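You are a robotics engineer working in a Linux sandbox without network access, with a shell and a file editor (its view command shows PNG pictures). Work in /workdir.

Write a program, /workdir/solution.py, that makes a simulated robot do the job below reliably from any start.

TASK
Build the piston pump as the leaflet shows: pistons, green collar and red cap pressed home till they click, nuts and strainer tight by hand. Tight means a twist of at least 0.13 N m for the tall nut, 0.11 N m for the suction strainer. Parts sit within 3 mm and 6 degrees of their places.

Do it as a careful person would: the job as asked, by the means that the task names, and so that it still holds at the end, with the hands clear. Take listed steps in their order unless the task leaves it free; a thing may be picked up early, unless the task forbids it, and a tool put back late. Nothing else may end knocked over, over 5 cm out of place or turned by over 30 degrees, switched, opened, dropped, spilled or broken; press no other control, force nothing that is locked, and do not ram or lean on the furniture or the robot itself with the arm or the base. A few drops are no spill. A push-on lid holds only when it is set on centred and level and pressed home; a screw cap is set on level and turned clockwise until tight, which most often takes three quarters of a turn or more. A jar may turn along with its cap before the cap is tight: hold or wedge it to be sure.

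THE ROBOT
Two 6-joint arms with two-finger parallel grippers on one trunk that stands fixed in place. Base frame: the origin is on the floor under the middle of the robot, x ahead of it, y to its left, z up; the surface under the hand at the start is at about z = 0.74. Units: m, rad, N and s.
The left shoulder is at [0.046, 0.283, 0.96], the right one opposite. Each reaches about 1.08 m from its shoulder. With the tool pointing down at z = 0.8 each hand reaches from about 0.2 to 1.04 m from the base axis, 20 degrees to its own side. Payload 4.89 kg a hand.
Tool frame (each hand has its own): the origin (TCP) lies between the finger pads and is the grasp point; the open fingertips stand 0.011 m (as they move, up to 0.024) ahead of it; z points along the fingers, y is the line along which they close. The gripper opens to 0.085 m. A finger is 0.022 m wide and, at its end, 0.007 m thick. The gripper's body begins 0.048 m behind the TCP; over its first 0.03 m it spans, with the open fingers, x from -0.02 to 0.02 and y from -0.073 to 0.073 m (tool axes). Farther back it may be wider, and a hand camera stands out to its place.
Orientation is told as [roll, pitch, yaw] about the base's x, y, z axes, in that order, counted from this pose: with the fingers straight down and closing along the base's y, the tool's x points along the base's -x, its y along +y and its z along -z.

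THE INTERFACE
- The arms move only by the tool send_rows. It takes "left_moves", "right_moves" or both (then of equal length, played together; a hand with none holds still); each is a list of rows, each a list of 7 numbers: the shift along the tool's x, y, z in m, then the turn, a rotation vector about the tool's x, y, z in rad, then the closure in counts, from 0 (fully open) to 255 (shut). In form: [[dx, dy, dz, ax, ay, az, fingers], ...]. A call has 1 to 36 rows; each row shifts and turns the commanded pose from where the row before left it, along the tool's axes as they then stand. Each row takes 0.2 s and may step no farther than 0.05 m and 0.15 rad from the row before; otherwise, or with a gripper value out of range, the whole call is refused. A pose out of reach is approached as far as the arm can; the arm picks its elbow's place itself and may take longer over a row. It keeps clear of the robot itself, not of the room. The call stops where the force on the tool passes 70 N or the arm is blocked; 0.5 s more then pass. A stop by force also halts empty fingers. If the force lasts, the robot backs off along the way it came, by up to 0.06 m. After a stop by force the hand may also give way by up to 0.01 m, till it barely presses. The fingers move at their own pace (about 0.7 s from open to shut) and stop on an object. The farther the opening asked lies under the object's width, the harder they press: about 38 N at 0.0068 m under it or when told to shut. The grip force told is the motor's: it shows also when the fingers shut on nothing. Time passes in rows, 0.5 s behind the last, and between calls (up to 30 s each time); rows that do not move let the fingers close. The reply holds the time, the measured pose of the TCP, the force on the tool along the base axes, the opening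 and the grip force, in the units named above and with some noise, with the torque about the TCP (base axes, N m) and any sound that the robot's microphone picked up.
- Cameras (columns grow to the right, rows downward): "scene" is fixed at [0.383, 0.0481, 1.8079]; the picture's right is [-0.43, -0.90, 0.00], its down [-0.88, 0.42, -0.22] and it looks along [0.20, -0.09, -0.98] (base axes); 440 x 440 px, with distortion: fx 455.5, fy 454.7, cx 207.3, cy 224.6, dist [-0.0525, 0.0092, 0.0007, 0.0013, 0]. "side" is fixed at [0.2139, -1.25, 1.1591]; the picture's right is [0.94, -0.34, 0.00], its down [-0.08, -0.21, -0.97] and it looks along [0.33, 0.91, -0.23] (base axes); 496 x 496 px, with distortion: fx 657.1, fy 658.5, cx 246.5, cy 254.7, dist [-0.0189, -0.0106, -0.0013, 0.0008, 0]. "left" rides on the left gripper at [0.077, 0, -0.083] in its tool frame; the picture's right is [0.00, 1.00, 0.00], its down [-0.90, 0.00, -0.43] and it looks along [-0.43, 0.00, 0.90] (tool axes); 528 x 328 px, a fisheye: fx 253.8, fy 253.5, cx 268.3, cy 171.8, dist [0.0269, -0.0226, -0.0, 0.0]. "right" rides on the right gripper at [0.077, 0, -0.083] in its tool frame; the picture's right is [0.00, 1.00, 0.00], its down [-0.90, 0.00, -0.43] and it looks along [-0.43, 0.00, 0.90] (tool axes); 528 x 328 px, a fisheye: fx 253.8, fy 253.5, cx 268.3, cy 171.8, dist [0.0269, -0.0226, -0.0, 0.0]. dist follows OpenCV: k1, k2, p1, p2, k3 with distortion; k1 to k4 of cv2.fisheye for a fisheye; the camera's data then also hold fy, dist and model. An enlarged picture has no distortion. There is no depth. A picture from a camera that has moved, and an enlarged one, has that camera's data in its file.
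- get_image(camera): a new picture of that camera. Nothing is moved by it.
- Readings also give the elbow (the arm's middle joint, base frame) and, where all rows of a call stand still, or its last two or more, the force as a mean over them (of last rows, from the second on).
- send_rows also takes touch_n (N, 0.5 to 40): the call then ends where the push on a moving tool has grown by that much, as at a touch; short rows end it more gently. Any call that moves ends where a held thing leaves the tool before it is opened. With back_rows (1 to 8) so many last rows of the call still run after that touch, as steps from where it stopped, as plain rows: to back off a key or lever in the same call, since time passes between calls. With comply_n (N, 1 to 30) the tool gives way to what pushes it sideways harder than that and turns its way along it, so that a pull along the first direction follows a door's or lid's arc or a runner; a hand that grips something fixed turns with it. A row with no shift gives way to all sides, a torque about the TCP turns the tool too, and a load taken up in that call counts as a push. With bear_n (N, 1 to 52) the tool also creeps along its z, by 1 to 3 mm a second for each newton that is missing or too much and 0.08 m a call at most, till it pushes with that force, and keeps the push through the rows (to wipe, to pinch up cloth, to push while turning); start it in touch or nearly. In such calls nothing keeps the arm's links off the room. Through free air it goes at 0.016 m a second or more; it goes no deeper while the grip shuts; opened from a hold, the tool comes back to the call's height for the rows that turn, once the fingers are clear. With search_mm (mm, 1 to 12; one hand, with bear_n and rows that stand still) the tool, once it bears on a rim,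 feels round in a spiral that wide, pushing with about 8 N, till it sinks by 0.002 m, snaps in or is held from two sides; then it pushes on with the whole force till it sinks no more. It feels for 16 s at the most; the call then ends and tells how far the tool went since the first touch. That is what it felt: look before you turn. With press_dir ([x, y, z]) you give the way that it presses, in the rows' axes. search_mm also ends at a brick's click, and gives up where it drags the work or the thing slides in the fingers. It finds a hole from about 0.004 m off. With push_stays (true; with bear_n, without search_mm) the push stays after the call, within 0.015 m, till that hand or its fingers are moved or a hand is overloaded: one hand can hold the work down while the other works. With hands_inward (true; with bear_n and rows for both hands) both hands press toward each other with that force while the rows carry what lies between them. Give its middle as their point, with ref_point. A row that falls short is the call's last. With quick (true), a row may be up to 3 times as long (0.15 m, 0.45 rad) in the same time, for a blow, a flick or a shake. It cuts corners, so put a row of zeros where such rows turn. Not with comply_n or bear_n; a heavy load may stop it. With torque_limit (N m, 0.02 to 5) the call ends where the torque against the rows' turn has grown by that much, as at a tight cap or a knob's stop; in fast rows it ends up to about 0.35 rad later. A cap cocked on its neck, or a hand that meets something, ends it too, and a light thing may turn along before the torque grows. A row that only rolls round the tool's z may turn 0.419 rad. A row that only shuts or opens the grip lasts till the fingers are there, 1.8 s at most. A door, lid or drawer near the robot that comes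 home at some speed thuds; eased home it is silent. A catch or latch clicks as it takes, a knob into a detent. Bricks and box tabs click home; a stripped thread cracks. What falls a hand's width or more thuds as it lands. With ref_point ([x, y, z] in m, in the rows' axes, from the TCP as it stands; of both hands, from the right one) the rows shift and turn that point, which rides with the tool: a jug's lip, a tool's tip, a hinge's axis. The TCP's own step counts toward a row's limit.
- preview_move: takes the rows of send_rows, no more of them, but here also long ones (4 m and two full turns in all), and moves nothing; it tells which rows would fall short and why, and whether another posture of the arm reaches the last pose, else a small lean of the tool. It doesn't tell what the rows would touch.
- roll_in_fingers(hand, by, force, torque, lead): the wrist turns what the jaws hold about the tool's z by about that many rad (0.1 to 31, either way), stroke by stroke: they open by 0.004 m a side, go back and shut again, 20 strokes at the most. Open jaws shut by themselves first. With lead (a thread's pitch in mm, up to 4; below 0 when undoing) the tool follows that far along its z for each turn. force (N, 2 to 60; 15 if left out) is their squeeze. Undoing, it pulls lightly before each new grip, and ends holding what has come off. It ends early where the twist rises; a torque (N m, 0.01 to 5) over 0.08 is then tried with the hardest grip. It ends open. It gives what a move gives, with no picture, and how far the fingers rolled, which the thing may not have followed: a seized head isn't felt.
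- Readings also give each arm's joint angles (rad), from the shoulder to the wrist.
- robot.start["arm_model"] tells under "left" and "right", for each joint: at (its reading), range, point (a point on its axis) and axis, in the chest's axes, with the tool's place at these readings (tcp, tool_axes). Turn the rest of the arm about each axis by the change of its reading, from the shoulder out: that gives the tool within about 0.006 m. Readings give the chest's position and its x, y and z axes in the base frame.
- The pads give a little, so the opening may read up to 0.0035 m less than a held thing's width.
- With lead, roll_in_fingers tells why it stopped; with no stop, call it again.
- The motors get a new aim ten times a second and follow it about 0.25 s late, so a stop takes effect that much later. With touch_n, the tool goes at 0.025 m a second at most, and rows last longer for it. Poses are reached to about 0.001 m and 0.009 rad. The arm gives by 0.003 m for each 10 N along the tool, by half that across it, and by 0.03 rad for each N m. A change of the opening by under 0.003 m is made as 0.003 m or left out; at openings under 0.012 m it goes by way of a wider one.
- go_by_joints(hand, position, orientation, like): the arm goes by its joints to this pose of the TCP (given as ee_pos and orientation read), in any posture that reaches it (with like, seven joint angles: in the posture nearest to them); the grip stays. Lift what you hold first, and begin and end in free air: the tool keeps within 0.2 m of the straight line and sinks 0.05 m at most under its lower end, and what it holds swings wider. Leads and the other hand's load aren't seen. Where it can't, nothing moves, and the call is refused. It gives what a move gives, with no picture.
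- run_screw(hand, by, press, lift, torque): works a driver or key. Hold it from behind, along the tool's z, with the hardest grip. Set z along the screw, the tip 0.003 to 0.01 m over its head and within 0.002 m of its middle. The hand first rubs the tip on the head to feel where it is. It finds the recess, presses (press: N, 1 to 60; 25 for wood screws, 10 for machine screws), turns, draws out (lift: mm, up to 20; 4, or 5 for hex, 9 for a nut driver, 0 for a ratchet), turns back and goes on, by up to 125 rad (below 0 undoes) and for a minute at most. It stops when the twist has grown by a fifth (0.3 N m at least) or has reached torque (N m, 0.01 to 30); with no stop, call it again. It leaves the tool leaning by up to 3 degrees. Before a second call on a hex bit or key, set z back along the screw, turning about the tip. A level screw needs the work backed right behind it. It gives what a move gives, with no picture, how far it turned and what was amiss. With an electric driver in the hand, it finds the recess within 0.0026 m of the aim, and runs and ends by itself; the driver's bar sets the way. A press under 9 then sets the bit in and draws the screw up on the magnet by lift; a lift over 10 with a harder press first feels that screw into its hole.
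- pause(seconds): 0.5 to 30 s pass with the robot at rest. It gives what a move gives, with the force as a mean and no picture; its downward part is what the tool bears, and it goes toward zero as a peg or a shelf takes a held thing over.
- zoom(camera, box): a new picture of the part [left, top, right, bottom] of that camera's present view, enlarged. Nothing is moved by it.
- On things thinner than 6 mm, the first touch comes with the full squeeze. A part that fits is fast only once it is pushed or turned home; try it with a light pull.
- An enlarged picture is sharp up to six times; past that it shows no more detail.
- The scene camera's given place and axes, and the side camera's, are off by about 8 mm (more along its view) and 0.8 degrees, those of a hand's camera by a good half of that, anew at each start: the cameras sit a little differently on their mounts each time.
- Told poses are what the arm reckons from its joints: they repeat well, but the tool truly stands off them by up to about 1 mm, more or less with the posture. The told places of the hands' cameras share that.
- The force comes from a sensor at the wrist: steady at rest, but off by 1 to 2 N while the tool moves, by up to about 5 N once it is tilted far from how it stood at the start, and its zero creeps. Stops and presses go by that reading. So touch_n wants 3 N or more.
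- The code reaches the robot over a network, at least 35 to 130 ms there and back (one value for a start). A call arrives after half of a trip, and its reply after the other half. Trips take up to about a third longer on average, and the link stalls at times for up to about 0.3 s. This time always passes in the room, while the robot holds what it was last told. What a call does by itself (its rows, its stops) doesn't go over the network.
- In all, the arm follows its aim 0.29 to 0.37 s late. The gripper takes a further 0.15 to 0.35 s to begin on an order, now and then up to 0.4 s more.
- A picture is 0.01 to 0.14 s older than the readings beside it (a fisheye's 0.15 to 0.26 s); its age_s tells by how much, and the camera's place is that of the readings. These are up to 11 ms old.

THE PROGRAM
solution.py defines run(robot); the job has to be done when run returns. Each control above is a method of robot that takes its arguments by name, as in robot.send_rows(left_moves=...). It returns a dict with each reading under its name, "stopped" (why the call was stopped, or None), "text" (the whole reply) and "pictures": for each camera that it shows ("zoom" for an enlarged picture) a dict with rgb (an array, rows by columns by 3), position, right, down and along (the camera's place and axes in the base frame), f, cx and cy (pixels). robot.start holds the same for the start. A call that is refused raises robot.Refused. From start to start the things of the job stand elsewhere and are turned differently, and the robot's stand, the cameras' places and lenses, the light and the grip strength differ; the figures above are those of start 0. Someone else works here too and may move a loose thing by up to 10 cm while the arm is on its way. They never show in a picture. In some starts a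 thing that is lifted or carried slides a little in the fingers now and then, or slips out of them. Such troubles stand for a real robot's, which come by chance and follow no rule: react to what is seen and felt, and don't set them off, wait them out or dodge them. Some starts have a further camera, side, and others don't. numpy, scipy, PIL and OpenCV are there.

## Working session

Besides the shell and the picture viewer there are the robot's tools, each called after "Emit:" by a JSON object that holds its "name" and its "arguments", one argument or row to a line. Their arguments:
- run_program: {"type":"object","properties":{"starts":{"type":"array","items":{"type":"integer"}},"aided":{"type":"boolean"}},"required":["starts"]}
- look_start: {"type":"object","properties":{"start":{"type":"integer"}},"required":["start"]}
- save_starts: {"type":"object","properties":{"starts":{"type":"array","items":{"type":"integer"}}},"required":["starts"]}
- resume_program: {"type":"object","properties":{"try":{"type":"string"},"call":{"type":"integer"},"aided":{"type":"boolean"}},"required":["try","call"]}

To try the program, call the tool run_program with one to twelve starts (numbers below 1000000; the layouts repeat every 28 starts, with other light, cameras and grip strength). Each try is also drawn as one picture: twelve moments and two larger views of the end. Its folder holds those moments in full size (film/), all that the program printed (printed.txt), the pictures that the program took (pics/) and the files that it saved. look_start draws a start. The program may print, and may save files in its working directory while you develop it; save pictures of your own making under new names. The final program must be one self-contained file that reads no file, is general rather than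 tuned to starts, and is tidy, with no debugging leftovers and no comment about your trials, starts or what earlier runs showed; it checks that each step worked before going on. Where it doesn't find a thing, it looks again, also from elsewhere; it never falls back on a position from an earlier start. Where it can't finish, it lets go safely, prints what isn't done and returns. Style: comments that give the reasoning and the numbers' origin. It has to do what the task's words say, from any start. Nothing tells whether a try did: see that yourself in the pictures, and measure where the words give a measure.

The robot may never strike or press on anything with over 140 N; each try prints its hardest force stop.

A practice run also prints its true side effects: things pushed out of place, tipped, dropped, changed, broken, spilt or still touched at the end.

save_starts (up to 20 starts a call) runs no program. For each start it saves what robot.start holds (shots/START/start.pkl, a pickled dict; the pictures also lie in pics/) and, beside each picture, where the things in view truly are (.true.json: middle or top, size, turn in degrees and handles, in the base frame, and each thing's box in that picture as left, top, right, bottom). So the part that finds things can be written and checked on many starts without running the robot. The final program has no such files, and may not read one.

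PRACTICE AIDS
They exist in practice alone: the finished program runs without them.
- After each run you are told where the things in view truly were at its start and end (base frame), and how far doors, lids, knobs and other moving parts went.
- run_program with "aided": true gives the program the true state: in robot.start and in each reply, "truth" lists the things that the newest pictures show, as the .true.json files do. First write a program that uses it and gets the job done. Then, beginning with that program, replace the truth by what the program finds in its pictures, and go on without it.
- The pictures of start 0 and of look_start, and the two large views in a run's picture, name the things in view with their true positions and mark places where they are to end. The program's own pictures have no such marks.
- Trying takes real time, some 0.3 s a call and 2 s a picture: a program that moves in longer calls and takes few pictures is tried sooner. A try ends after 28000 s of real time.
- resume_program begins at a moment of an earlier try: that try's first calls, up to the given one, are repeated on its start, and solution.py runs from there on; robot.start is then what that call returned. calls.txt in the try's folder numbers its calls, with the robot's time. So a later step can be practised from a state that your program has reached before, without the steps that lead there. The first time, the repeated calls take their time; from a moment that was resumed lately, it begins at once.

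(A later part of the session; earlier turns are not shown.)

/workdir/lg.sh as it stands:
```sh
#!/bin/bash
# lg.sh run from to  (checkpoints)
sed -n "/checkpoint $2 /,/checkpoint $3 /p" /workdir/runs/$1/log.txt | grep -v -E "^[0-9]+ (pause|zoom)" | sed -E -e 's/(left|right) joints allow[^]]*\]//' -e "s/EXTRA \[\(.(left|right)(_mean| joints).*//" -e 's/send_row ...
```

```bash
cd /workdir && ls && wc -l src/*.py && cat x_nut.py && W=200 ./lg.sh 019_start3 14 17
```

```text
bak
build.py
dev.py
explib.py
fitdim.py
g1.pkl
g1.py
g2.py
g3.py
g4.py
g5.py
lg.sh
main.py
mont.py
pg.py
pics
runs
shots
solution.py
src
start0
t1.py
t10.py
t11.py
t12.py
t13.py
t2.py
t3.py
t4.py
t5.py
t6.py
t7.py
t8.py
t9.py
tr.py
v
wrap.py
x_arr.py
x_nut.py
  196 src/a_geometry.py
  141 src/b_parts.py
  160 src/c_vision.py
  153 src/d_finding.py
  148 src/e_hand.py
   62 src/f_plan.py
  131 src/g_cell.py
  192 src/h_job.py
 1183 total
def _spin(hand,angle,**o):
    n=int(np.ceil(abs(angle)/0.41)); st=pose(yaw=angle/n); hand.aim=hand.aim@pose(yaw=angle)
    return hand.send([hand.row(st)]*n,**o)
def _measure(self,hand,kind,held):
    view = hand.look(apply(hand.pose @ held, kind.middle), 62)
    hp=hand.pose
    shifts = np.vstack([grid(4, 0.7, ((1, 0, 0), (0, 0, 1))) + (0, y, 0) for y in span(1.4, 0.7)]) @ hp[:3, :3].T
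    f=best_fit(view, kind, scan(view, kind.shape, [hp@held], shifts, 0.7), [2, 1, 2, 0, 0, 0.02], hp, paint=0)
    return inverse(hp)@f.frame
Job.measure=_measure
def _screw(self,hand,step):
    k=len(self.fitted)-14; w=17 if step.kind is NUT else 33.4
    if k==2:
        for _ in range(3):
            hand.roll(5.2,step.torque)
        return
    if k==1:
        _spin(hand,2.4); hand.push(-UP,3,1)
    else:
        hand.open_to(w+9); _spin(hand,2*np.pi/3); hand.open_to(w-3)
    for s in range(3):
        for q in range(3):
            _spin(hand,-80*DEG)
        hand.open_to(w+9); _spin(hand,240*DEG); hand.move(shifted(hand.aim,-UP*1.0)); hand.open_to(w-3)
    hand.open_to(w+9); _spin(hand,-2*np.pi/3)
Job.screw=_screw
==== checkpoint 14 resumed
398 right=10 c=0 | t691 at[-13.6 -222.9 108.3 0.5 0.5 0.2] err[0.4 0.4 0.3] F[-0.3 0.4 0.8] Tq[-0.08 -0.04 0.] w85.3 f0.1 
 fit@400 tall nut scan 0.95 q 0.87 in housing [-13.7 -224.2 16. 61.7 0. -0.] in hand [0.5 -1.6 -92.4 61.2 -0. -0.4]
 fit@400 tall nut scan 0.92 q 0.54 in housing [-16.8 -224.3 24. 1.9 0. -0.] in hand [-2.6 -1.6 -84.4 1.4 -0.4 -0.2]
 fit@400 tall nut scan 0.91 q 0.57 in housing [-8.3 -224. 21. -177.1 36.4 0.6] in hand [5.9 -1.4 -87.3 -177.4 36.8 0.9]
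 fit@400 tall nut scan 0.90 q 0.51 in housing [-10.6 -220.2 20.9 -105.5 28.6 19.5] in hand [3.7 2.4 -87.5 -105.7 28.5 20.]
401 right=1 c=174 | t695 at[-13.6 -222.9 108.4 0.5 0.4 0.2] err[0.3 0.2 0.3] F[-0.3 0.5 0.9] Tq[-0.09 -0.04 -0.01] w26.9 f0.1 
402 right=2 c=174 | t696 at[-13.5 -224. 58.3 1.6 -0.1 0.1] err[0.2 0.2 -0.1] F[-0.1 0.8 0.4] Tq[-0.14 -0.01 0.] w26.9 f0.2 
 fit@404 tall nut scan 0.95 q 0.94 in housing [-14. -224.2 16. 61.9 0. -0.] in hand [-0.3 -0.1 -42.3 60.3 0.2 0.1]
405 right=5 touch_n=5.0 c=174 | t699 at[-14. -224.2 44.8 1.6 -0.1 0.1] err[-0.3 -0. 0.4] F[-0.1 0.7 0.9] Tq[-0.1 0. 0.] w26.9 f0.1 
406 right=1 c=255 | t701 at[-14. -224.1 44.8 1.6 0. -0.4] err[-0.3 0.1 0.4] F[0.1 0.9 1.1] Tq[-0.12 0.04 0.] w16.8 f33.9 
407 right=15 c=255 | t704 at[27.5 48.1 135.1 -0. 0.1 -0.4] err[0.3 0.4 -0.7] F[-0.5 0.4 0.5] Tq[-0.08 -0.07 0.] w16.8 f33.4 
 fit@409 tall nut scan 0.70 q 0.79 in housing [27. 47.9 107.1 60.1 0.1 0.1] in hand [-0.4 0.1 -28.1 60.2 -0.3 0.2]
410 right=1 c=255 | t707 at[28.2 47.8 129.8 -0. 0.2 -0.5] err[0.4 0.1 -0.3] F[0. 0.3 0.7] Tq[-0.07 0. 0.01] w16.8 f33.7 
411 right=11 touch_n=7 c=255 | t708 at[28. 47.7 124.8 -0. 0.1 -0.4] err[0.2 -0. 10.7] F[-0.2 0.5 0.9] Tq[-0.09 0.04 0.01] w17.2 f33.5 || stopped in row 6: TOUCH EXTRA [('stopped in row 6 (right hand)'
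412 right=1 c=177 | t710 at[28. 47.6 124.8 -0. 0.1 -0.4] err[0. -0.1 0.] F[0.2 0.9 0.3] Tq[-0.13 0.03 0.01] w26.0 f0.0 
413 right=6 c=177 | t712 at[28. 47.6 124.9 120. 0.3 0.3] err[0. -0.1 0.1] F[0. 0.6 0.5] Tq[-0.1 0. 0.] w26.0 f0.0 
414 right=1 c=213 | t713 at[28.1 47.6 124.9 120. 0.3 0.3] err[0.1 -0.1 0.1] F[0. 0.5 1.4] Tq[-0.09 0.05 0.] w16.8 f19.5 
415 right=4 c=213 | t715 at[28.1 47.6 124.6 40.2 0.5 -0.1] err[0.1 -0.1 -0.2] F[0.2 0.3 0.7] Tq[-0.07 0.03 0.01] w16.8 f19.3 
416 right=4 c=213 | t717 at[28.1 47.6 124.3 -39.9 -0. -0.5] err[0.1 -0.1 -0.5] F[0.3 -0.4 0.8] Tq[0.03 0.01 0.01] w16.8 f19.5 
417 right=4 c=213 | t719 at[28.2 47.5 123.8 -119.9 -0.5 0.] err[0.2 -0.2 -1.] F[1.5 1.4 -1.5] Tq[-0.08 0.12 0.] w17.2 f19.6 
418 right=1 c=177 | t722 at[28.4 47.5 125. -119.9 -0.5 0.] err[0.4 -0.2 0.2] F[0. 0.7 0.6] Tq[-0.13 0.01 -0.01] w26.5 f0.0 
419 right=11 c=177 | t724 at[28.4 47.4 124.9 120.2 0.3 0.4] err[0.4 -0.3 0.1] F[-0.1 0.6 0.7] Tq[-0.13 0. -0.01] w26.5 f0.1 
420 right=1 c=177 | t726 at[28.4 47.4 123.7 120.1 0.3 0.4] err[0.4 -0.3 -0.1] F[-0.7 0.8 0.4] Tq[-0.14 -0.08 -0.01] w26.5 f0.2 
421 right=1 c=213 | t727 at[28.3 47.3 123.7 120.1 0.3 0.4] err[-0.1 -0.1 0.] F[-1.3 0.4 1.6] Tq[-0.15 -0.02 0.] w17.2 f19.4 
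422 right=4 c=213 | t728 at[28.1 47.4 123.5 40.3 0.5 -0.3] err[-0.3 -0. -0.2] F[-0.2 0.5 1.1] Tq[-0.08 -0.03 0.02] w17.2 f19.2 
423 right=4 c=213 | t730 at[28.1 47.6 123.1 -39.8 -0.2 -0.5] err[-0.3 0.2 -0.6] F[0.4 1.3 0.9] Tq[-0.13 -0.05 0.03] w17.2 f19.8 
424 right=4 c=213 | t733 at[28.3 47.7 122.9 -120. -0.6 0.1] err[-0.1 0.3 -0.8] F[0.7 0.9 -2.7] Tq[-0.02 -0.02 0.] w17.2 f19.8 
425 right=1 c=177 | t735 at[28.2 47.6 123.8 -120. -0.6 0.1] err[-0.2 0.2 0.1] F[-0.2 1.2 0.6] Tq[-0.19 -0.01 -0.01] w26.5 f0.0 
426 right=11 c=177 | t738 at[28.1 47.7 123.5 119.9 0.3 0.1] err[-0.3 0.3 -0.2] F[-0.2 0.7 0.5] Tq[-0.1 -0.05 -0.01] w26.5 f0.0 
427 right=1 c=177 | t739 at[28.2 47.8 122.7 119.8 0.3 0.1] err[-0.2 0.4 0.] F[-0.6 0.4 0.3] Tq[-0.05 -0.08 -0.01] w26.5 f0.0 
428 right=1 c=213 | t740 at[28. 47.8 122.7 119.8 0.3 0.1] err[-0.3 0.2 0.] F[-1.1 0.1 0.9] Tq[-0.06 -0.04 0.] w17.2 f19.3 
429 right=4 c=213 | t742 at[28.3 47.7 122.4 40.1 0.2 -0.3] err[0. 0.1 -0.3] F[0.1 0.4 0.] Tq[-0.07 0.03 0.02] w17.2 f19.3 
430 right=4 c=213 | t744 at[28.4 47.3 121.8 -39.8 -0.2 -0.4] err[0.1 -0.3 -0.9] F[0.4 0.5 0.6] Tq[-0.04 -0.06 0.02] w17.2 f18.8 
431 right=4 c=213 | t746 at[28.3 47.3 121.6 -119.7 -0.5 -0.1] err[0. -0.3 -1.1] F[-0.3 1.2 -1.1] Tq[-0.15 0.01 -0.02] w17.2 f19.3 
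432 right=1 c=177 | t748 at[28.2 47.4 122.9 -119.7 -0.5 -0.1] err[-0.1 -0.2 0.2] F[-0.1 0.3 0.7] Tq[-0.05 -0.02 0.] w26.5 f0.1 
433 right=11 c=177 | t751 at[28.5 47.3 122.9 120.2 0.4 0.3] err[0.2 -0.3 0.2] F[-0.2 0.2 0.6] Tq[-0.03 -0.04 0.] w26.5 f0.1 
434 right=1 c=177 | t752 at[28.3 47.1 121.7 120.1 0.4 0.3] err[0. -0.5 0.] F[-0.7 0.5 0.8] Tq[-0.09 -0.1 -0.01] w26.5 f0.0 
435 right=1 c=213 | t754 at[28.2 47.1 121.8 120.1 0.5 0.2] err[-0.1 -0.3 0.1] F[-0.7 0.2 0.9] Tq[-0.03 -0.08 0.01] w17.2 f20.1 
436 right=1 c=177 | t756 at[28.2 47.1 121.8 120.1 0.5 0.2] err[-0.1 -0.3 0.1] F[-0.6 0.4 0.9] Tq[-0.07 -0.07 -0.01] w26.5 f0.0 
437 right=6 c=177 | t758 at[28.4 47. 121.8 -0. 0.2 -0.6] err[0.1 -0.4 0.1] F[-0.2 0.4 0.8] Tq[-0.09 -0.04 0.01] w26.5 f0.1 
438 right=1 c=183 | t759 at[28.4 47. 121.8 -0. 0.1 -0.6] err[0.1 -0.4 0.1] F[0. 0.2 0.6] Tq[-0.06 -0.01 0.01] w23.5 f0.1 
439 right=1 c=183 | t760 at[27.8 47.9 134.7 -0. 0.1 -0.6] err[-0.5 0.5 0.] F[-0.2 0.2 0.] Tq[-0.06 -0.02 -0.01] w23.5 f0.0 
440 right=4 c=183 | t762 at[-26.1 0.1 167.5 -0. -0.1 -0.] err[-0.3 -0.1 -0.3] F[0.2 0.6 0.5] Tq[-0.08 0.05 -0.01] w23.5 f0.1 
441 right=1 c=0 | t764 at[-26. 0.2 167.4 -0. 0. -0.1] err[-0.1 0. -0.4] F[0.2 0.5 0.7] Tq[-0.07 0.04 -0.01] w85.3 f0.1 
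 housing moved [0.14 0.29 0.04]
 fit@445 tall nut scan 0.86 q 0.80 in housing [28.5 47.7 92. 0.3 -0.2 -0.1] in hand [54.6 48. -75.3 0.3 -0.2 0.1]
==== checkpoint 15 call 445 real 325s
446 right=10 c=0 | t770 at[49.7 -209.6 108.9 0.4 0.3 -0.2] err[0.6 0.3 0.9] F[-0.4 0.3 0.9] Tq[-0.07 -0.06 0.01] w85.3 f0.0 
 fit@448 tall nut scan 0.91 q 0.88 in housing [49.2 -210.3 16. 4.7 0. -0.] in hand [0.1 -0.6 -92.9 4.3 -0.3 0.1]
 fit@448 tall nut scan 0.89 q 0.47 in housing [45.5 -209.9 24. 12.5 0. -0.] in hand [-3.6 -0.1 -84.9 12.1 -0.3 0.1]
 fit@448 tall nut scan 0.91 q 0.50 in housing [53.7 -209.6 21. -173.8 34.8 -0.7] in hand [4.6 0.1 -87.9 -174.3 35.1 -0.9]
 fit@448 tall nut scan 0.90 q 0.47 in housing [53. -213.7 21. -175.7 30.5 20.2] in hand [3.9 -4. -87.9 -176.3 30.8 20.1]
449 right=1 c=174 | t773 at[49.5 -209.5 108.9 0.4 0.3 -0.2] err[0.3 0.3 0.7] F[-0.6 0.3 1.] Tq[-0.05 -0.08 0.02] w27.5 f0.0 
450 right=2 c=174 | t774 at[49.3 -210.6 58.9 4.9 -0.2 0.2] err[0.1 -0.2 0.5] F[-0.3 0.5 0.8] Tq[-0.08 -0.04 0.] w27.5 f0.1 
 fit@452 tall nut scan 0.94 q 0.92 in housing [49.1 -210.6 16. 4.8 0. -0.] in hand [-0.2 -0.1 -42.9 -0. 0.2 -0.2]
453 right=5 touch_n=5.0 c=174 | t777 at[49.2 -210.6 44.6 4.9 -0.2 0.2] err[0. -0.2 0.2] F[-0.6 0.8 0.2] Tq[-0.11 -0.08 0.] w27.5 f0.0 
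454 right=1 c=255 | t779 at[49.2 -210.6 44.6 4.9 -0.1 -0.3] err[0. -0.2 0.2] F[-0.5 0.3 0.4] Tq[-0.03 -0.06 0.01] w16.8 f33.5 
455 right=11 c=255 | t782 at[27.7 -47.8 135.7 -0.1 -0.1 -0.5] err[0.2 -0.2 0.1] F[-0.6 0.2 0.5] Tq[-0.04 -0.08 0.] w16.8 f34.2 
 fit@457 tall nut scan 0.69 q 0.65 in housing [26.3 -47.9 108.9 -0.2 -0. -0.2] in hand [-1.4 0.2 -26.8 -0.1 0.1 0.3]
458 right=1 c=255 | t784 at[28.9 -47.2 128.9 -0.1 -0.1 -0.5] err[0.1 0.4 0.1] F[0.1 0.6 0.5] Tq[-0.1 0. 0.] w16.8 f34.1 
459 right=11 touch_n=7 c=255 | t786 at[28.3 -47.7 126.7 -0.1 -0.1 -0.5] err[-0.5 -0.1 13.9] F[-0.5 0. 1.1] Tq[-0.07 0.03 0.01] w16.8 f33.4 || stopped in row 5: TOUCH EXTRA [('stopped in row 5 (right h
460 right=6 c=255 | t788 at[28.8 -47.6 127.1 137.3 0.2 0.] err[0.5 0.1 0.4] F[-1.2 0.6 0.2] Tq[-0.08 -0.16 0.] w16.8 f33.6 
461 right=2 touch_n=3 c=255 | t789 at[28.5 -47.8 126.8 137.3 0.2 0.] err[0.2 -0.1 2.6] F[-1.2 0.1 0.3] Tq[-0.05 -0.13 0.] w16.8 f33.4 || stopped in row 2: TOUCH EXTRA [('stopped in row 2 (right hand)'
462 right=4 c=255 | t791 at[28.7 -47.2 127.3 57.6 0.3 -0.] err[0.2 0.6 0.5] F[-0.2 0.4 1.2] Tq[-0.09 -0.01 -0.01] w16.8 f33.6 
463 right=4 c=255 | t792 at[28.9 -47.6 127.4 -22.1 -0. -0.2] err[0.4 0.2 0.6] F[-2.1 0.5 1.2] Tq[-0.13 0.03 0.] w16.8 f34.2 
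464 right=4 c=255 | t794 at[28.7 -47.1 127.3 -102.3 -0.2 0.] err[0.2 0.7 0.5] F[-0.7 -0.1 1.1] Tq[-0.14 0.02 0.] w16.8 f33.9 
465 right=1 c=177 | t795 at[28.7 -46.9 127.3 -102.3 -0.2 -0.1] err[0.2 0.9 0.5] F[0.2 0.7 1.] Tq[-0.13 0.03 0.] w26.0 f0.1 
466 right=11 c=177 | t798 at[29.1 -47.1 127. 137.7 0.1 0.] err[0.6 0.7 0.2] F[-0.7 0.7 0.3] Tq[-0.12 -0.1 -0.01] w26.0 f0.1 
467 right=1 c=177 | t799 at[29.2 -47.1 126.1 137.7 0.1 0.] err[0.7 0.7 0.3] F[-0.8 0.9 0.6] Tq[-0.12 -0.12 -0.02] w26.0 f0.1 
468 right=1 c=213 | t801 at[28.1 -48.5 125.6 137.7 0. 0.4] err[-1.1 -1.4 -0.5] F[-4.5 -2.1 1.7] Tq[-0.18 0.01 0.04] w19.1 f19.4 
469 right=4 c=213 | t803 at[28.4 -46.7 125.5 57.5 0.5 -0.2] err[-0.8 0.4 -0.6] F[-3.9 1.7 1.8] Tq[-0.14 0.04 -0.02] w17.2 f18.0 
470 right=4 c=213 | t805 at[29.1 -48.5 125. -22.5 -0.1 -0.5] err[-0.1 -1.4 -1.1] F[-1.9 -3.8 1.1] Tq[-0.2 -0.1 0.04] w17.2 f17.9 
471 right=4 c=213 | t806 at[27.3 -49.4 124.8 -102.3 -0.7 0.] err[-1.9 -2.3 -1.3] F[-5.8 -3.4 1.2] Tq[-0.01 -0.06 0.03] w16.8 f18.3 
472 right=1 c=177 | t808 at[27.2 -49.4 124.8 -102.5 -0.6 -0.1] err[-2. -2.3 -1.3] F[-0.6 0.9 1.1] Tq[-0.13 -0.08 0.01] w26.5 f0.0 
473 right=11 c=177 | t811 at[28.9 -47.2 125.9 137.6 0.2 0.1] err[-0.3 -0.1 -0.2] F[0. 0.9 1.3] Tq[-0.17 -0.02 0.01] w26.5 f0.0 
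474 right=1 c=177 | t812 at[28.9 -47.3 124.9 137.5 0.1 0.1] err[-0.3 -0.2 -0.2] F[0. 1. 1.4] Tq[-0.16 -0.01 0.01] w26.5 f0.0 
475 right=1 c=213 | t813 at[28. -48.2 124.7 137.4 0.1 0.5] err[-1. -1. -0.3] F[-3.8 -1.1 0.9] Tq[-0.05 -0.12 -0.01] w16.8 f19.6 
476 right=4 c=213 | t815 at[27.2 -48.3 124.3 57.9 0.5 -0.1] err[-1.9 -1.1 -0.7] F[-5. -1.1 1.4] Tq[-0.06 0.13 0.03] w16.8 f19.1 
477 right=4 c=213 | t816 at[27.2 -47.8 123.9 -22.2 0.3 -0.5] err[-1.9 -0.6 -1.1] F[-6.4 -1. 0.8] Tq[-0.09 0.09 0.02] w16.8 f19.2 
478 right=4 c=213 | t818 at[27.6 -47.4 123.6 -102.2 -0.4 -0.3] err[-1.5 -0.2 -1.4] F[-5.1 0.8 0.8] Tq[-0.06 0.06 0.01] w16.8 f19.2 
479 right=1 c=177 | t820 at[27.5 -47.4 123.6 -102.3 -0.4 -0.3] err[-1.6 -0.2 -1.4] F[-0.5 0.4 0.7] Tq[-0.08 -0.07 -0.01] w26.5 f0.0 
480 right=11 c=177 | t822 at[29. -47.2 124.8 137.7 0.3 0.1] err[-0. 0. -0.2] F[-0.4 0.1 1.3] Tq[-0.05 -0.03 -0.01] w26.5 f0.1 
481 right=1 c=177 | t824 at[29. -47.2 123.8 137.5 0.3 0.2] err[-0. 0. -0.2] F[-0.7 0.6 1.7] Tq[-0.11 -0.08 0.] w26.5 f0.0 
482 right=1 c=213 | t825 at[28. -48.2 123.5 137.4 0.2 0.5] err[-1. -1. -0.4] F[-2.3 -1.1 1.] Tq[-0.09 0.01 -0.01] w16.8 f18.8 
483 right=1 c=177 | t827 at[28. -48.3 123.5 137.4 0.3 0.4] err[-1. -1.1 -0.4] F[0.1 0.8 0.9] Tq[-0.13 0.02 0.01] w26.5 f0.1 
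484 right=6 c=177 | t829 at[29.1 -47.7 123.3 17.6 0.2 -0.4] err[0.1 -0.5 -0.6] F[-0.2 1.1 0.9] Tq[-0.16 -0.03 -0.02] w26.5 f0.2 
485 right=1 c=183 | t830 at[29.1 -47.7 123.3 17.6 0.2 -0.4] err[0.1 -0.5 -0.6] F[-0.3 0.9 0.9] Tq[-0.12 -0.06 -0.02] w23.5 f0.2 
486 right=1 c=183 | t831 at[29. -46.8 136.7 17.6 0.2 -0.4] err[-0. 0.4 -0.2] F[-0.5 0.4 1.] Tq[-0.07 -0.08 0.] w23.5 f0.2 
487 right=5 c=183 | t833 at[-26.1 -0.3 167.2 -0.2 -0.2 -0.3] err[-0.2 -0.5 -0.6] F[-0.1 0.6 0.4] Tq[-0.09 -0.01 0.01] w23.5 f0.0 
488 right=1 c=0 | t835 at[-25.9 -0.4 167.4 -0.2 -0.1 -0.3] err[0. -0.5 -0.3] F[-0.2 0.6 0.6] Tq[-0.09 -0.01 0.] w84.8 f0.1 
 housing moved [0.07 -0.03 0.]
 fit@492 tall nut scan 0.73 q 0.68 in housing [27.5 -47.7 93.9 18. -0.1 0.2] in hand [53.4 -46.8 -73.8 18.2 -0.1 0.5]
==== checkpoint 16 call 492 real 435s
493 right=10 c=0 | t841 at[22.6 -255.1 116.1 20.5 -0.2 0.1] err[-0.2 0.2 0.1] F[-0.2 0.8 1.1] Tq[-0.13 -0.02 0.] w84.8 f0.1 
 fit@495 tall nut scan 0.94 q 0.89 in housing [28.7 -253.1 16. 27.3 0. -0.] in hand [6. -0.3 -100.3 6.9 0.2 0.]
 fit@495 tall nut scan 0.92 q 0.49 in housing [24.8 -254.1 24. 27.3 0. -0.] in hand [2. 0. -92.3 6.9 0.2 0.]
 fit@495 tall nut scan 0.91 q 0.52 in housing [32.8 -250.4 21. -150.3 35. 0.3] in hand [10.7 0.7 -95.4 -170.8 34.7 0.3]
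 fit@495 tall nut scan 0.90 q 0.48 in housing [33.3 -254.8 21. -152.6 29.8 20.3] in hand [9.7 -3.6 -95.3 -173. 29.6 20.3]
496 right=1 c=174 | t844 at[22.6 -255. 116.3 20.4 -0.2 0.1] err[-0.1 0.3 0.3] F[-0.4 0.8 1.3] Tq[-0.14 -0.04 0.] w27.5 f0.0 
497 right=10 c=174 | t847 at[28.6 -253.2 58.4 -32.9 0.2 -0.1] err[-0.1 -0.1 -0.] F[-0.5 0.1 0.7] Tq[-0.03 -0.08 0.] w27.3 f0.0 
 fit@499 tall nut scan 0.83 q 0.85 in housing [28.3 -253.1 16. 27.3 0. -0.] in hand [-0.1 -0.3 -42.3 60.1 -0.2 -0.1]
500 right=5 touch_n=5.0 c=174 | t850 at[28.7 -253.1 43.9 -32.8 0.2 -0.1] err[0. -0. -0.5] F[-0.3 1.5 1.3] Tq[-0.22 -0.01 0.01] w27.3 f0.0 
501 right=1 c=255 | t852 at[28.6 -253. 43.9 -32.8 -0.3 0.1] err[-0.1 0.1 -0.5] F[-0.5 0.8 1.5] Tq[-0.13 -0.07 0.01] w16.8 f33.8 
502 right=14 c=255 | t855 at[-54.6 -11.3 134.6 0. -0.2 0.3] err[-0.7 0.2 -0.3] F[-0.8 0.8 1.1] Tq[-0.13 -0.08 0.01] w16.8 f34.3 
 fit@504 tall nut scan 0.65 q 0.78 in housing [-55. -11.5 107. 60.1 -0.1 0.2] in hand [-0.6 -0.2 -27.5 60.1 0.2 0.2]
505 right=1 c=255 | t858 at[-53.6 -11.8 129. 0. -0.2 0.3] err[-0.2 -0.5 -0.5] F[-0.6 0.7 1.5] Tq[-0.11 -0.08 0.] w16.8 f33.9 
506 right=11 touch_n=7 c=255 | t859 at[-53.9 -11.6 124.3 0. -0.2 0.3] err[-0.5 -0.3 10.8] F[-0.9 1.4 1.7] Tq[-0.19 -0.19 0.01] w16.8 f33.7 || stopped in row 6: TOUCH EXTRA [('stopped in row 6 (right h
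507 roll_in_fingers hand=right by=5.2 torque=0.2 lead=1.5 | t879 at[-54. -12. 123. -118. 0.2 0.3] err[-0.1 -0.4 -1.3] F[0.1 0.6 0.7] Tq[-0.09 0.04 0.] w26.0 f0.1 || fingers rolled: 5.201 / strokes: 3 
508 roll_in_fingers hand=right by=5.2 torque=0.2 lead=1.5 | t907 at[-53.7 -11.8 121.9 -56.3 -0.3 0.3] err[0.3 0.2 -1.1] F[-0.4 0.2 1.] Tq[-0.05 -0.07 -0.01] w26.0 f0.1 || fingers rolled: 5.201 / strok
509 roll_in_fingers hand=right by=5.2 torque=0.2 lead=1.5 | t935 at[-54.3 -11.4 121. 5.8 -0.8 0.1] err[-0.6 0.4 -0.9] F[-0.6 0.9 1.1] Tq[-0.14 -0.1 -0.01] w26.0 f0.1 || fingers rolled: 5.201 / strokes
510 right=1 c=183 | t937 at[-54.3 -11.4 121. 5.8 -0.8 0.1] err[0. 0. 0.] F[-0.5 1.1 1.] Tq[-0.18 -0.08 0.] w23.1 f0.1 
511 right=1 c=183 | t938 at[-54.5 -11.6 133.9 5.8 -0.9 0.1] err[-0.2 -0.2 -0.1] F[-0.8 0.5 1.] Tq[-0.11 -0.13 0.02] w23.1 f0.1 
512 right=3 c=183 | t940 at[-25.7 0.3 167.9 -0.4 0.2 -0.2] err[0.1 0.1 0.1] F[-0.4 -0.3 0.5] Tq[0.02 -0.07 -0.02] w23.1 f0.0 
513 right=1 c=0 | t941 at[-25.9 0.4 168.1 -0.4 0.2 -0.2] err[-0.1 0.2 0.2] F[-0.6 -0.2 0.2] Tq[0. -0.09 -0.02] w85.3 f0.1 
 housing moved [-0.37 0.04 -0.02]
 fit@517 tall nut scan 0.77 q 0.67 in housing [-54.3 -11.4 93.9 6.2 0.1 0.] in hand [-28.4 -11.7 -74.3 6.6 -0.1 0.2]
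==== checkpoint 17 call 517 real 609s
```

```bash
cd /workdir && cat src/a_*.py src/b_*.py
```

```text
"""Builds the piston pump in the order of its leaflet.

Each hand camera is first calibrated on the pump's housing. Every part is then found by fitting a
model of its edges to enlarged pictures, picked, measured again between the fingers, put in its place
by feel, and checked there before the next one is fetched.

Lengths are in mm and angles in rad, except at the robot's interface. A pose is a 4 x 4 matrix in the
base frame. The parts' dimensions were measured from pictures taken from several sides.
"""
import cv2
import numpy as np
from scipy.optimize import least_squares
from scipy.spatial.transform import Rotation

DEG = np.pi / 180
UP = np.array([0., 0., 1.])


# ---------------------------------------------------------------------------------------- poses

def pose(at=(0, 0, 0), yaw=0., pitch=0., roll=0.):
    matrix = np.eye(4)
    matrix[:3, :3] = Rotation.from_euler("xyz", [roll, pitch, yaw]).as_matrix()
    matrix[:3, 3] = at
    return matrix


def nudge(six):
    """The pose of a small shift (first three numbers) and turn (last three, a rotation vector)."""
    matrix = np.eye(4)
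    matrix[:3, :3] = cv2.Rodrigues(np.asarray(six[3:], float))[0]
    matrix[:3, 3] = six[:3]
    return matrix


def inverse(frame):
    return np.linalg.inv(frame)


def apply(frame, points):
    return np.asarray(points, float) @ frame[:3, :3].T + frame[:3, 3]


def origin(frame):
    return frame[:3, 3].copy()


def shifted(frame, by):
    return pose(by) @ frame


def yaw_of(frame):
    return np.arctan2(frame[1, 0], frame[0, 0])


def tilt_of(frame):
    return np.arccos(np.clip(frame[2, 2], -1, 1))


def wrap(angle, period=2 * np.pi):
    return (angle + period / 2) % period - period / 2


def polar(radius, angle, z=0.):
    return np.array([radius * np.cos(angle), radius * np.sin(angle), z])


def length(vector):
    return float(np.linalg.norm(vector))


def span(reach, step):
    """Evenly spaced values from -reach to reach, with 0 among them."""
    count = int(round(reach / step))
    return np.arange(-count, count + 1) * step


def grid(reach, step, axes=((1, 0, 0), (0, 1, 0))):
    """Shifts that fill a disc in the plane of two axes."""
    a, b = (v.ravel() for v in np.meshgrid(span(reach, step), span(reach, step)))
    return (np.c_[a, b] @ np.asarray(axes, float))[np.hypot(a, b) <= reach + step / 2]


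# --------------------------------------------------------------------------------------- shapes

class Shape:
    """What a camera can see of a thing: its edges, and the solids that may hide them."""
    SKIN = 0.3                                   # solids are this much thinner than their edges
    RAY = np.geomspace(0.7, 130, 30)             # where a line of sight is tested for solids

    def __init__(self, spacing=2.):
        self.spacing = spacing
        self.points, self.tangents = np.zeros((0, 3)), np.zeros((0, 3))
        self.walls, self.solids = [], []

    def _add(self, points, tangents):
        self.points = np.vstack([self.points, points])
        self.tangents = np.vstack([self.tangents, tangents])
        return self

    def _segment(self, a, b):
        a, b = np.asarray(a, float), np.asarray(b, float)
        count = max(2, int(length(b - a) / self.spacing))
        share = (np.arange(count)[:, None] + 0.5) / count
        return a + (b - a) * share, np.tile((b - a) / length(b - a), (count, 1))

    def line(self, a, b):
        return self._add(*self._segment(a, b))

    def circle(self, radius, z, at=(0, 0), frame=np.eye(4), flutes=0, depth=0.):
        a = np.linspace(0, 2 * np.pi, max(14, int(2 * np.pi * radius / self.spacing)), endpoint=False)
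        points, ahead = (np.c_[at[0] + r * np.cos(b), at[1] + r * np.sin(b), np.full(len(a), z)]
                         for b in (a, a + 1e-4) for r in [radius * (1 - depth * np.sin(flutes * b / 2) ** 2)])
        tangents = (ahead - points) / np.linalg.norm(ahead - points, axis=1)[:, None]
        return self._add(apply(frame, points), tangents @ frame[:3, :3].T)

    def polygon(self, corners, z, rounding=0.):
        """The sides of a polygon, without their ends where the corners are rounded."""
        corners = np.c_[corners, np.full(len(corners), z)]
        for a, b in zip(corners, np.roll(corners, -1, axis=0)):
            trim = (b - a) / length(b - a) * rounding
            self.line(a + trim, b - trim)
        return self

    def drum(self, profile, at=(0, 0), bore=0., outline=True):
        """A turned solid; the profile is a list of (radius, z), rising."""
        radii, heights = np.array(profile, float).T

        def inside(p):
            r = np.hypot(p[..., 0] - at[0], p[..., 1] - at[1])
            return ((p[..., 2] > heights[0] + self.SKIN) & (p[..., 2] < heights[-1] - self.SKIN)
                    & (r < np.interp(p[..., 2], heights, radii) - self.SKIN) & (r >= bore + self.SKIN * (bore > 0)))
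        self.solids.append(inside)
        if outline:
            self.walls += [(np.array(at, float), r0, z0 + 0.5, z1 - 0.5)
                           for (r0, z0), (r1, z1) in zip(profile, profile[1:]) if r0 == r1 and z1 - z0 > 3]
        return self

    def prism(self, corners, z0, z1):
        """A convex upright solid; the corners run anticlockwise."""
        corners = np.asarray(corners, float)
        sides = np.roll(corners, -1, axis=0) - corners
        normals = np.c_[sides[:, 1], -sides[:, 0]] / np.linalg.norm(sides, axis=1)[:, None]
        limits = (normals * corners).sum(axis=1) - self.SKIN
        self.solids.append(lambda p: (p[..., 2] > z0 + self.SKIN) & (p[..., 2] < z1 - self.SKIN)
                           & (p[..., :2] @ normals.T < limits).all(axis=-1))
        return self

    def contains(self, points):
        return np.any([inside(points) for inside in self.solids], axis=0)

    def seen(self, frame, view, others=()):
        """The edges that the view can show when the thing stands at frame: points and tangents in the
        thing's own axes. others lists the (shape, pose) of things that may be in the way."""
        eye = apply(inverse(frame), view.eye)
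        parts = [(self.points, self.tangents)]
        for at, radius, z0, z1 in self.walls:
            dx, dy = eye[:2] - at
            if np.hypot(dx, dy) > 2 * radius:
                half = np.arccos(radius / np.hypot(dx, dy))
                for angle in np.arctan2(dy, dx) + np.array([-half, half]):
                    parts.append(self._segment(polar(radius, angle, z0) + [*at, 0], polar(radius, angle, z1) + [*at, 0]))
        points, tangents = (np.vstack(column) for column in zip(*parts))
        sight = (eye - points) / np.linalg.norm(eye - points, axis=1)[:, None]
        rays = points[:, None] + sight[:, None] * self.RAY[:, None]
        hidden = self.contains(rays).any(axis=1) | (np.abs((sight * tangents).sum(axis=1)) > 0.97)
        for shape, where in [*others, *view.fingers]:
            hidden |= shape.contains(apply(inverse(where) @ frame, rays)).any(axis=1)
        shown = ~hidden & view.holds(apply(frame, points))
        return points[shown], tangents[shown]


def rectangle(x0, x1, y0, y1):
    return [(x0, y0), (x1, y0), (x1, y1), (x0, y1)]


def hexagon(across_flats, at=(0, 0)):
    return [polar(across_flats / np.sqrt(3), k * 60 * DEG)[:2] + at for k in range(6)]


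def tip_depth(opening):
    """How far the fingertips stand ahead of the TCP: they swing on 57.5 mm links whose pivots lie
    5.7 mm outside the pads of the shut gripper; 11 mm when open, 24.5 mm at the most."""
    return np.sqrt(57.5 ** 2 - (opening / 2 - 5.7) ** 2) - 33.0


def finger_shape(opening):
    """The fingers in the hand's axes (x ahead, z up): pads, their backs, and the links above them."""
    shape, tip = Shape(), -tip_depth(opening)
    for side in (-1, 1):
        for half_width, inner, outer, z0, z1 in ((11.8, -0.4, 8.5, tip - 0.8, tip + 40), (9, 0, 15, tip + 8, tip + 45),
                                                 (21, -1.5, 45, tip + 36, 90)):
            y0, y1 = sorted([side * (opening / 2 + inner), side * (opening / 2 + outer)])
            shape.prism(rectangle(-half_width, half_width, y0, y1), z0, z1)
    return shape


# --------------------------------------------------------------- the fixtures, and the pump's plan
# The housing's axes: origin on the bench under its middle, x towards the element of the leaflet's step 4.

DECK = 34.                                       # the housing's top, over the bench
SEAT = 27.                                       # the floor of the main bearing's seat
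STUD_CIRCLE, STUD_TOP = 55., 99.
STUD_ANGLES = np.array([60, -60, 192]) * DEG     # uneven, so that the ring fits one way only
ELEMENT_ANGLES = np.array([0, 120, -120]) * DEG
DOWEL_CIRCLE, DOWEL_SPACING = 59.5, 17.


def housing_shape():
    shape = Shape(spacing=4.)
    shape.polygon(rectangle(-91, 91, -91, 91), 7.3, rounding=12).prism(rectangle(-91, 91, -91, 91), 0, 7.3)
    shape.prism(rectangle(-72, 72, -72, 72), 7, 15.2)
    for x, y in rectangle(-62, 62, -62, 62):
        shape.circle(4.1, 15.2, (x, y))
    shape.circle(70, DECK).drum([(71, 15), (71, DECK - 1), (70, DECK)], bore=21.2, outline=False)
    shape.circle(22.15, DECK).circle(11.15, SEAT - 0.7)
    for angle in STUD_ANGLES:
        at = polar(STUD_CIRCLE, angle)[:2]
        shape.drum([(4.87, DECK + 8), (4.87, STUD_TOP - 18), (5, STUD_TOP)], at).circle(4.2, STUD_TOP, at)
    for angle in ELEMENT_ANGLES:
        for side in (-1, 1):
            at = apply(pose(yaw=angle), [DOWEL_CIRCLE, side * DOWEL_SPACING / 2, 0])[:2]
            shape.drum([(2.96, DECK + 2), (2.96, DECK + 15)], at).circle(2, DECK + 16, at)
    return shape


HOUSING = housing_shape()


# ------------------------------------------------------------------------------ the loose parts
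# A part's axes: origin in the middle of its foot, z up as it sits in the pump.

def loop(radius, z, count=12):
    return np.array([polar(radius, k * 2 * np.pi / count, z) for k in range(count)])


class Kind:
    """A sort of part. period is the turn after which it looks the same (0 if it is round); paint lists
    the (points, colour) that tell it from things of a like outline; askew lists the (pose, period) in
    which it may rest if it does not stand upright."""

    def __init__(self, name, count, radius, height, shape, paint, period=0., askew=()):
        self.name, self.count, self.radius, self.height = name, count, radius, height
        self.shape, self.paint, self.period = shape, paint, period
        self.rests = [(np.eye(4), period), *askew]
        self.middle = np.array([0, 0, height / 2])


def element_shape():
    """x points away from the pump's middle: the port is near the inner face, which has the bore."""
    shape = Shape().prism(rectangle(-15.9, 15.9, -15, 15), 0, 25.2).prism(rectangle(-15.1, 15.1, -14.2, 14.2), 0, 26)
    shape.polygon(rectangle(-15.9, 15.9, -15, 15), 25.2, rounding=2.5)
    shape.polygon(rectangle(-15.1, 15.1, -14.2, 14.2), 26, rounding=2.5)
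    shape.spacing = 1.
    shape.circle(6.2, 26, PORT).circle(5.2, 0, frame=pose(BORE, pitch=90 * DEG))
    for side in (-1, 1):
        shape.circle(3.6, 26, (DOWELS_AT, side * DOWEL_SPACING / 2)).circle(3.25, 25.6, (DOWELS_AT, side * DOWEL_SPACING / 2))
    return shape


def camshaft_shape():
    """x points to the cam's high side."""
    cam = (THROW, 0)
    shape = Shape(1.5).drum([(10, 0), (10, 22)], outline=False).drum([(15.5, 22), (15.5, 24)], cam).circle(15.5, 24, cam)
    shape.drum([(12.4, 24), (12.4, 36.8), (11.2, 38)], cam).circle(11.2, 38, cam).circle(12.4, 36.8, cam)
    return shape.drum([(7, 38), (7, 62.8), (5.8, 64)]).circle(5.8, 64).circle(7, 62.8)


def ring_shape():
    """x points to the brass nipple."""
    shape = Shape(4.).drum([(66, 0), (66, 12)], bore=27, outline=False).circle(65.6, 12).circle(27.2, 12)
    shape.spacing = 1.2                          # the small features alone tell how it is turned
    for angle in STUD_ANGLES:
        shape.circle(5.6, 12, polar(STUD_CIRCLE, angle))
    shape.drum([(5.9, 12), (5.9, 20), (4.7, NIPPLE[2])], NIPPLE[:2]).circle(4.7, NIPPLE[2], NIPPLE).circle(11, 12, NIPPLE)
    shape.drum([(10.5, 12), (10.5, 16.6), (6, 16.7), (6, 28), (4.8, OUTLET[2])], OUTLET[:2], outline=False)
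    return shape.circle(4.8, OUTLET[2], OUTLET)


def nut_shape():
    shape = Shape(1.).prism(hexagon(16.9), 0, 10.7).drum([(8.5, 0), (8.5, 10.7), (7.65, 12)], bore=5.5, outline=False)
    return shape.polygon(hexagon(15.3), 12, 1).polygon(hexagon(16.9), 10.7, 1).circle(5.8, 12).circle(5.35, 11)


def piston_shape():
    """z runs from the head's face to the tip of the stem."""
    shape = Shape(0.8).drum([(7, 0), (7, 2.7), (6.3, 2.8), (6.3, 12), (4, 12.1), (4, 26)], outline=False)
    shape.circle(7, 0).circle(7, 2.7).circle(4, 25.3)
    shape.walls.append((np.zeros(2), 4, 14, 24.5))
    return shape


def tube_shape():
    shape = Shape(1.).drum([(4, 0), (5, 1), (5, 8), (7.5, 8.01), (7.5, 22), (5, 22.01), (5, 29), (4, 30)])
    for radius, z in ((4, 0), (5, 3.2), (5, 4.8), (7.5, 8)):      # end, O-ring and shoulder; both ends are alike
        shape.circle(radius, z).circle(radius, 30 - z)
    return shape


def bearing_shape(radius, height, edges):
    shape = Shape().drum([(radius, 0), (radius, height - 0.7), (edges[0], height)], bore=edges[-1], outline=False)
    for edge in edges:
        shape.circle(edge, height)
    return shape


PORT, BORE, DOWELS_AT = np.array([-6.9, 0, 26]), np.array([-15.9, 0, 14]), 8.6      # on an element
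THROW = 2.                                       # the cam's middle lies this far off the shaft's
NIPPLE, OUTLET = np.array([47, 0, 21.1]), np.array([-27.8, 38.1, 29.1])      # their tops, on the ring
TRAY_TOP, PEG_SHOULDER, RACK_TOP = 16., 24., 27.7
RACK_SLOTS = [pose((-20.2, y, 16.8), pitch=87 * DEG) for y in (-46, 0, 46)]  # the pistons droop by 3 degrees

MAIN_BEARING = Kind("main bearing", 1, 21, 12, bearing_shape(21, 12, (20.2, 17.9, 12.3, 10)),
                    [(loop(15, 12), "dark"), (loop(19.1, 12), "grey")])
CAM_BEARING = Kind("cam bearing", 1, 19, 14, bearing_shape(19, 14, (18.5, 17.1, 13.8, 12.5)), [(loop(15.4, 14), "orange")])
ELEMENT = Kind("pump element", 3, 21, 26, element_shape(), [(loop(11.5, 26)[[0, 3, 4, 8, 9]], "grey")], 2 * np.pi)
CAMSHAFT = Kind("camshaft", 1, 17.5, 64, camshaft_shape(), [(loop(3, 64), "grey")], 2 * np.pi)
COLLAR = Kind("green collar", 1, 17, 8,
              Shape(1.1).drum([(16.5, 0), (16.5, 8)], bore=7, outline=False)
              .circle(16.5, 8, flutes=20, depth=0.03).circle(7.3, 7.2, flutes=20, depth=0.03), [(loop(12, 8), "green")], 18 * DEG)
TUBE = Kind("transfer tube", 3, 7.5, 30, tube_shape(), [(loop(2, 30, 6), "brass")],
            askew=[(pose((0, 0, 7.5), pitch=90 * DEG), np.pi)])
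RING = Kind("collector ring", 1, 66, 29, ring_shape(), [(loop(32, 12), "grey")], 2 * np.pi)
NUT = Kind("tall nut", 3, 10, 12, nut_shape(), [(loop(6.8, 12), "grey")], 60 * DEG,
           askew=[(pose((0, 0, PEG_SHOULDER - TRAY_TOP)), 60 * DEG)]
           + [(pose((0, 0, 5), pitch=35 * DEG) @ pose(yaw=turn), 2 * np.pi) for turn in (0, 30 * DEG)])
CAP = Kind("red cap", 1, 10, 15, Shape(1.5).drum([(10, 0), (10, 14), (9, 15)]).circle(10, 14).circle(10, 0),
           [(loop(5, 15), "red")])
STRAINER = Kind("suction strainer", 1, 17, 37.5,
                Shape().drum([(16.7, 0), (16.7, 33.8), (17, 33.9), (17, 36.8), (16.2, 37.5)])
                .circle(17, 36.8).circle(16.4, 12).circle(16.7, 0), [(loop(10, 37.5), "dark")])
PISTON = Kind("sprung piston", 3, 7, 26, piston_shape(), [(np.array([(-6, 0, z) for z in range(4, 11)]), "brass")])
BAR = rectangle(-8, 8, -68.2, 68.2)              # the rack's x runs into its holes
RACK = Kind("piston rack", 1, 70, RACK_TOP, Shape(3.).prism(BAR, 0, RACK_TOP).polygon(BAR, RACK_TOP),
            [(np.array([(0, y, RACK_TOP) for y in span(60, 10)]), "blue"),
             (np.vstack([apply(slot, PISTON.paint[-1][0]) for slot in RACK_SLOTS]), "brass")], 2 * np.pi)
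ON_THE_BENCH = [MAIN_BEARING, ELEMENT, CAMSHAFT, CAM_BEARING, COLLAR, TUBE, RING, NUT, CAP, STRAINER]
```

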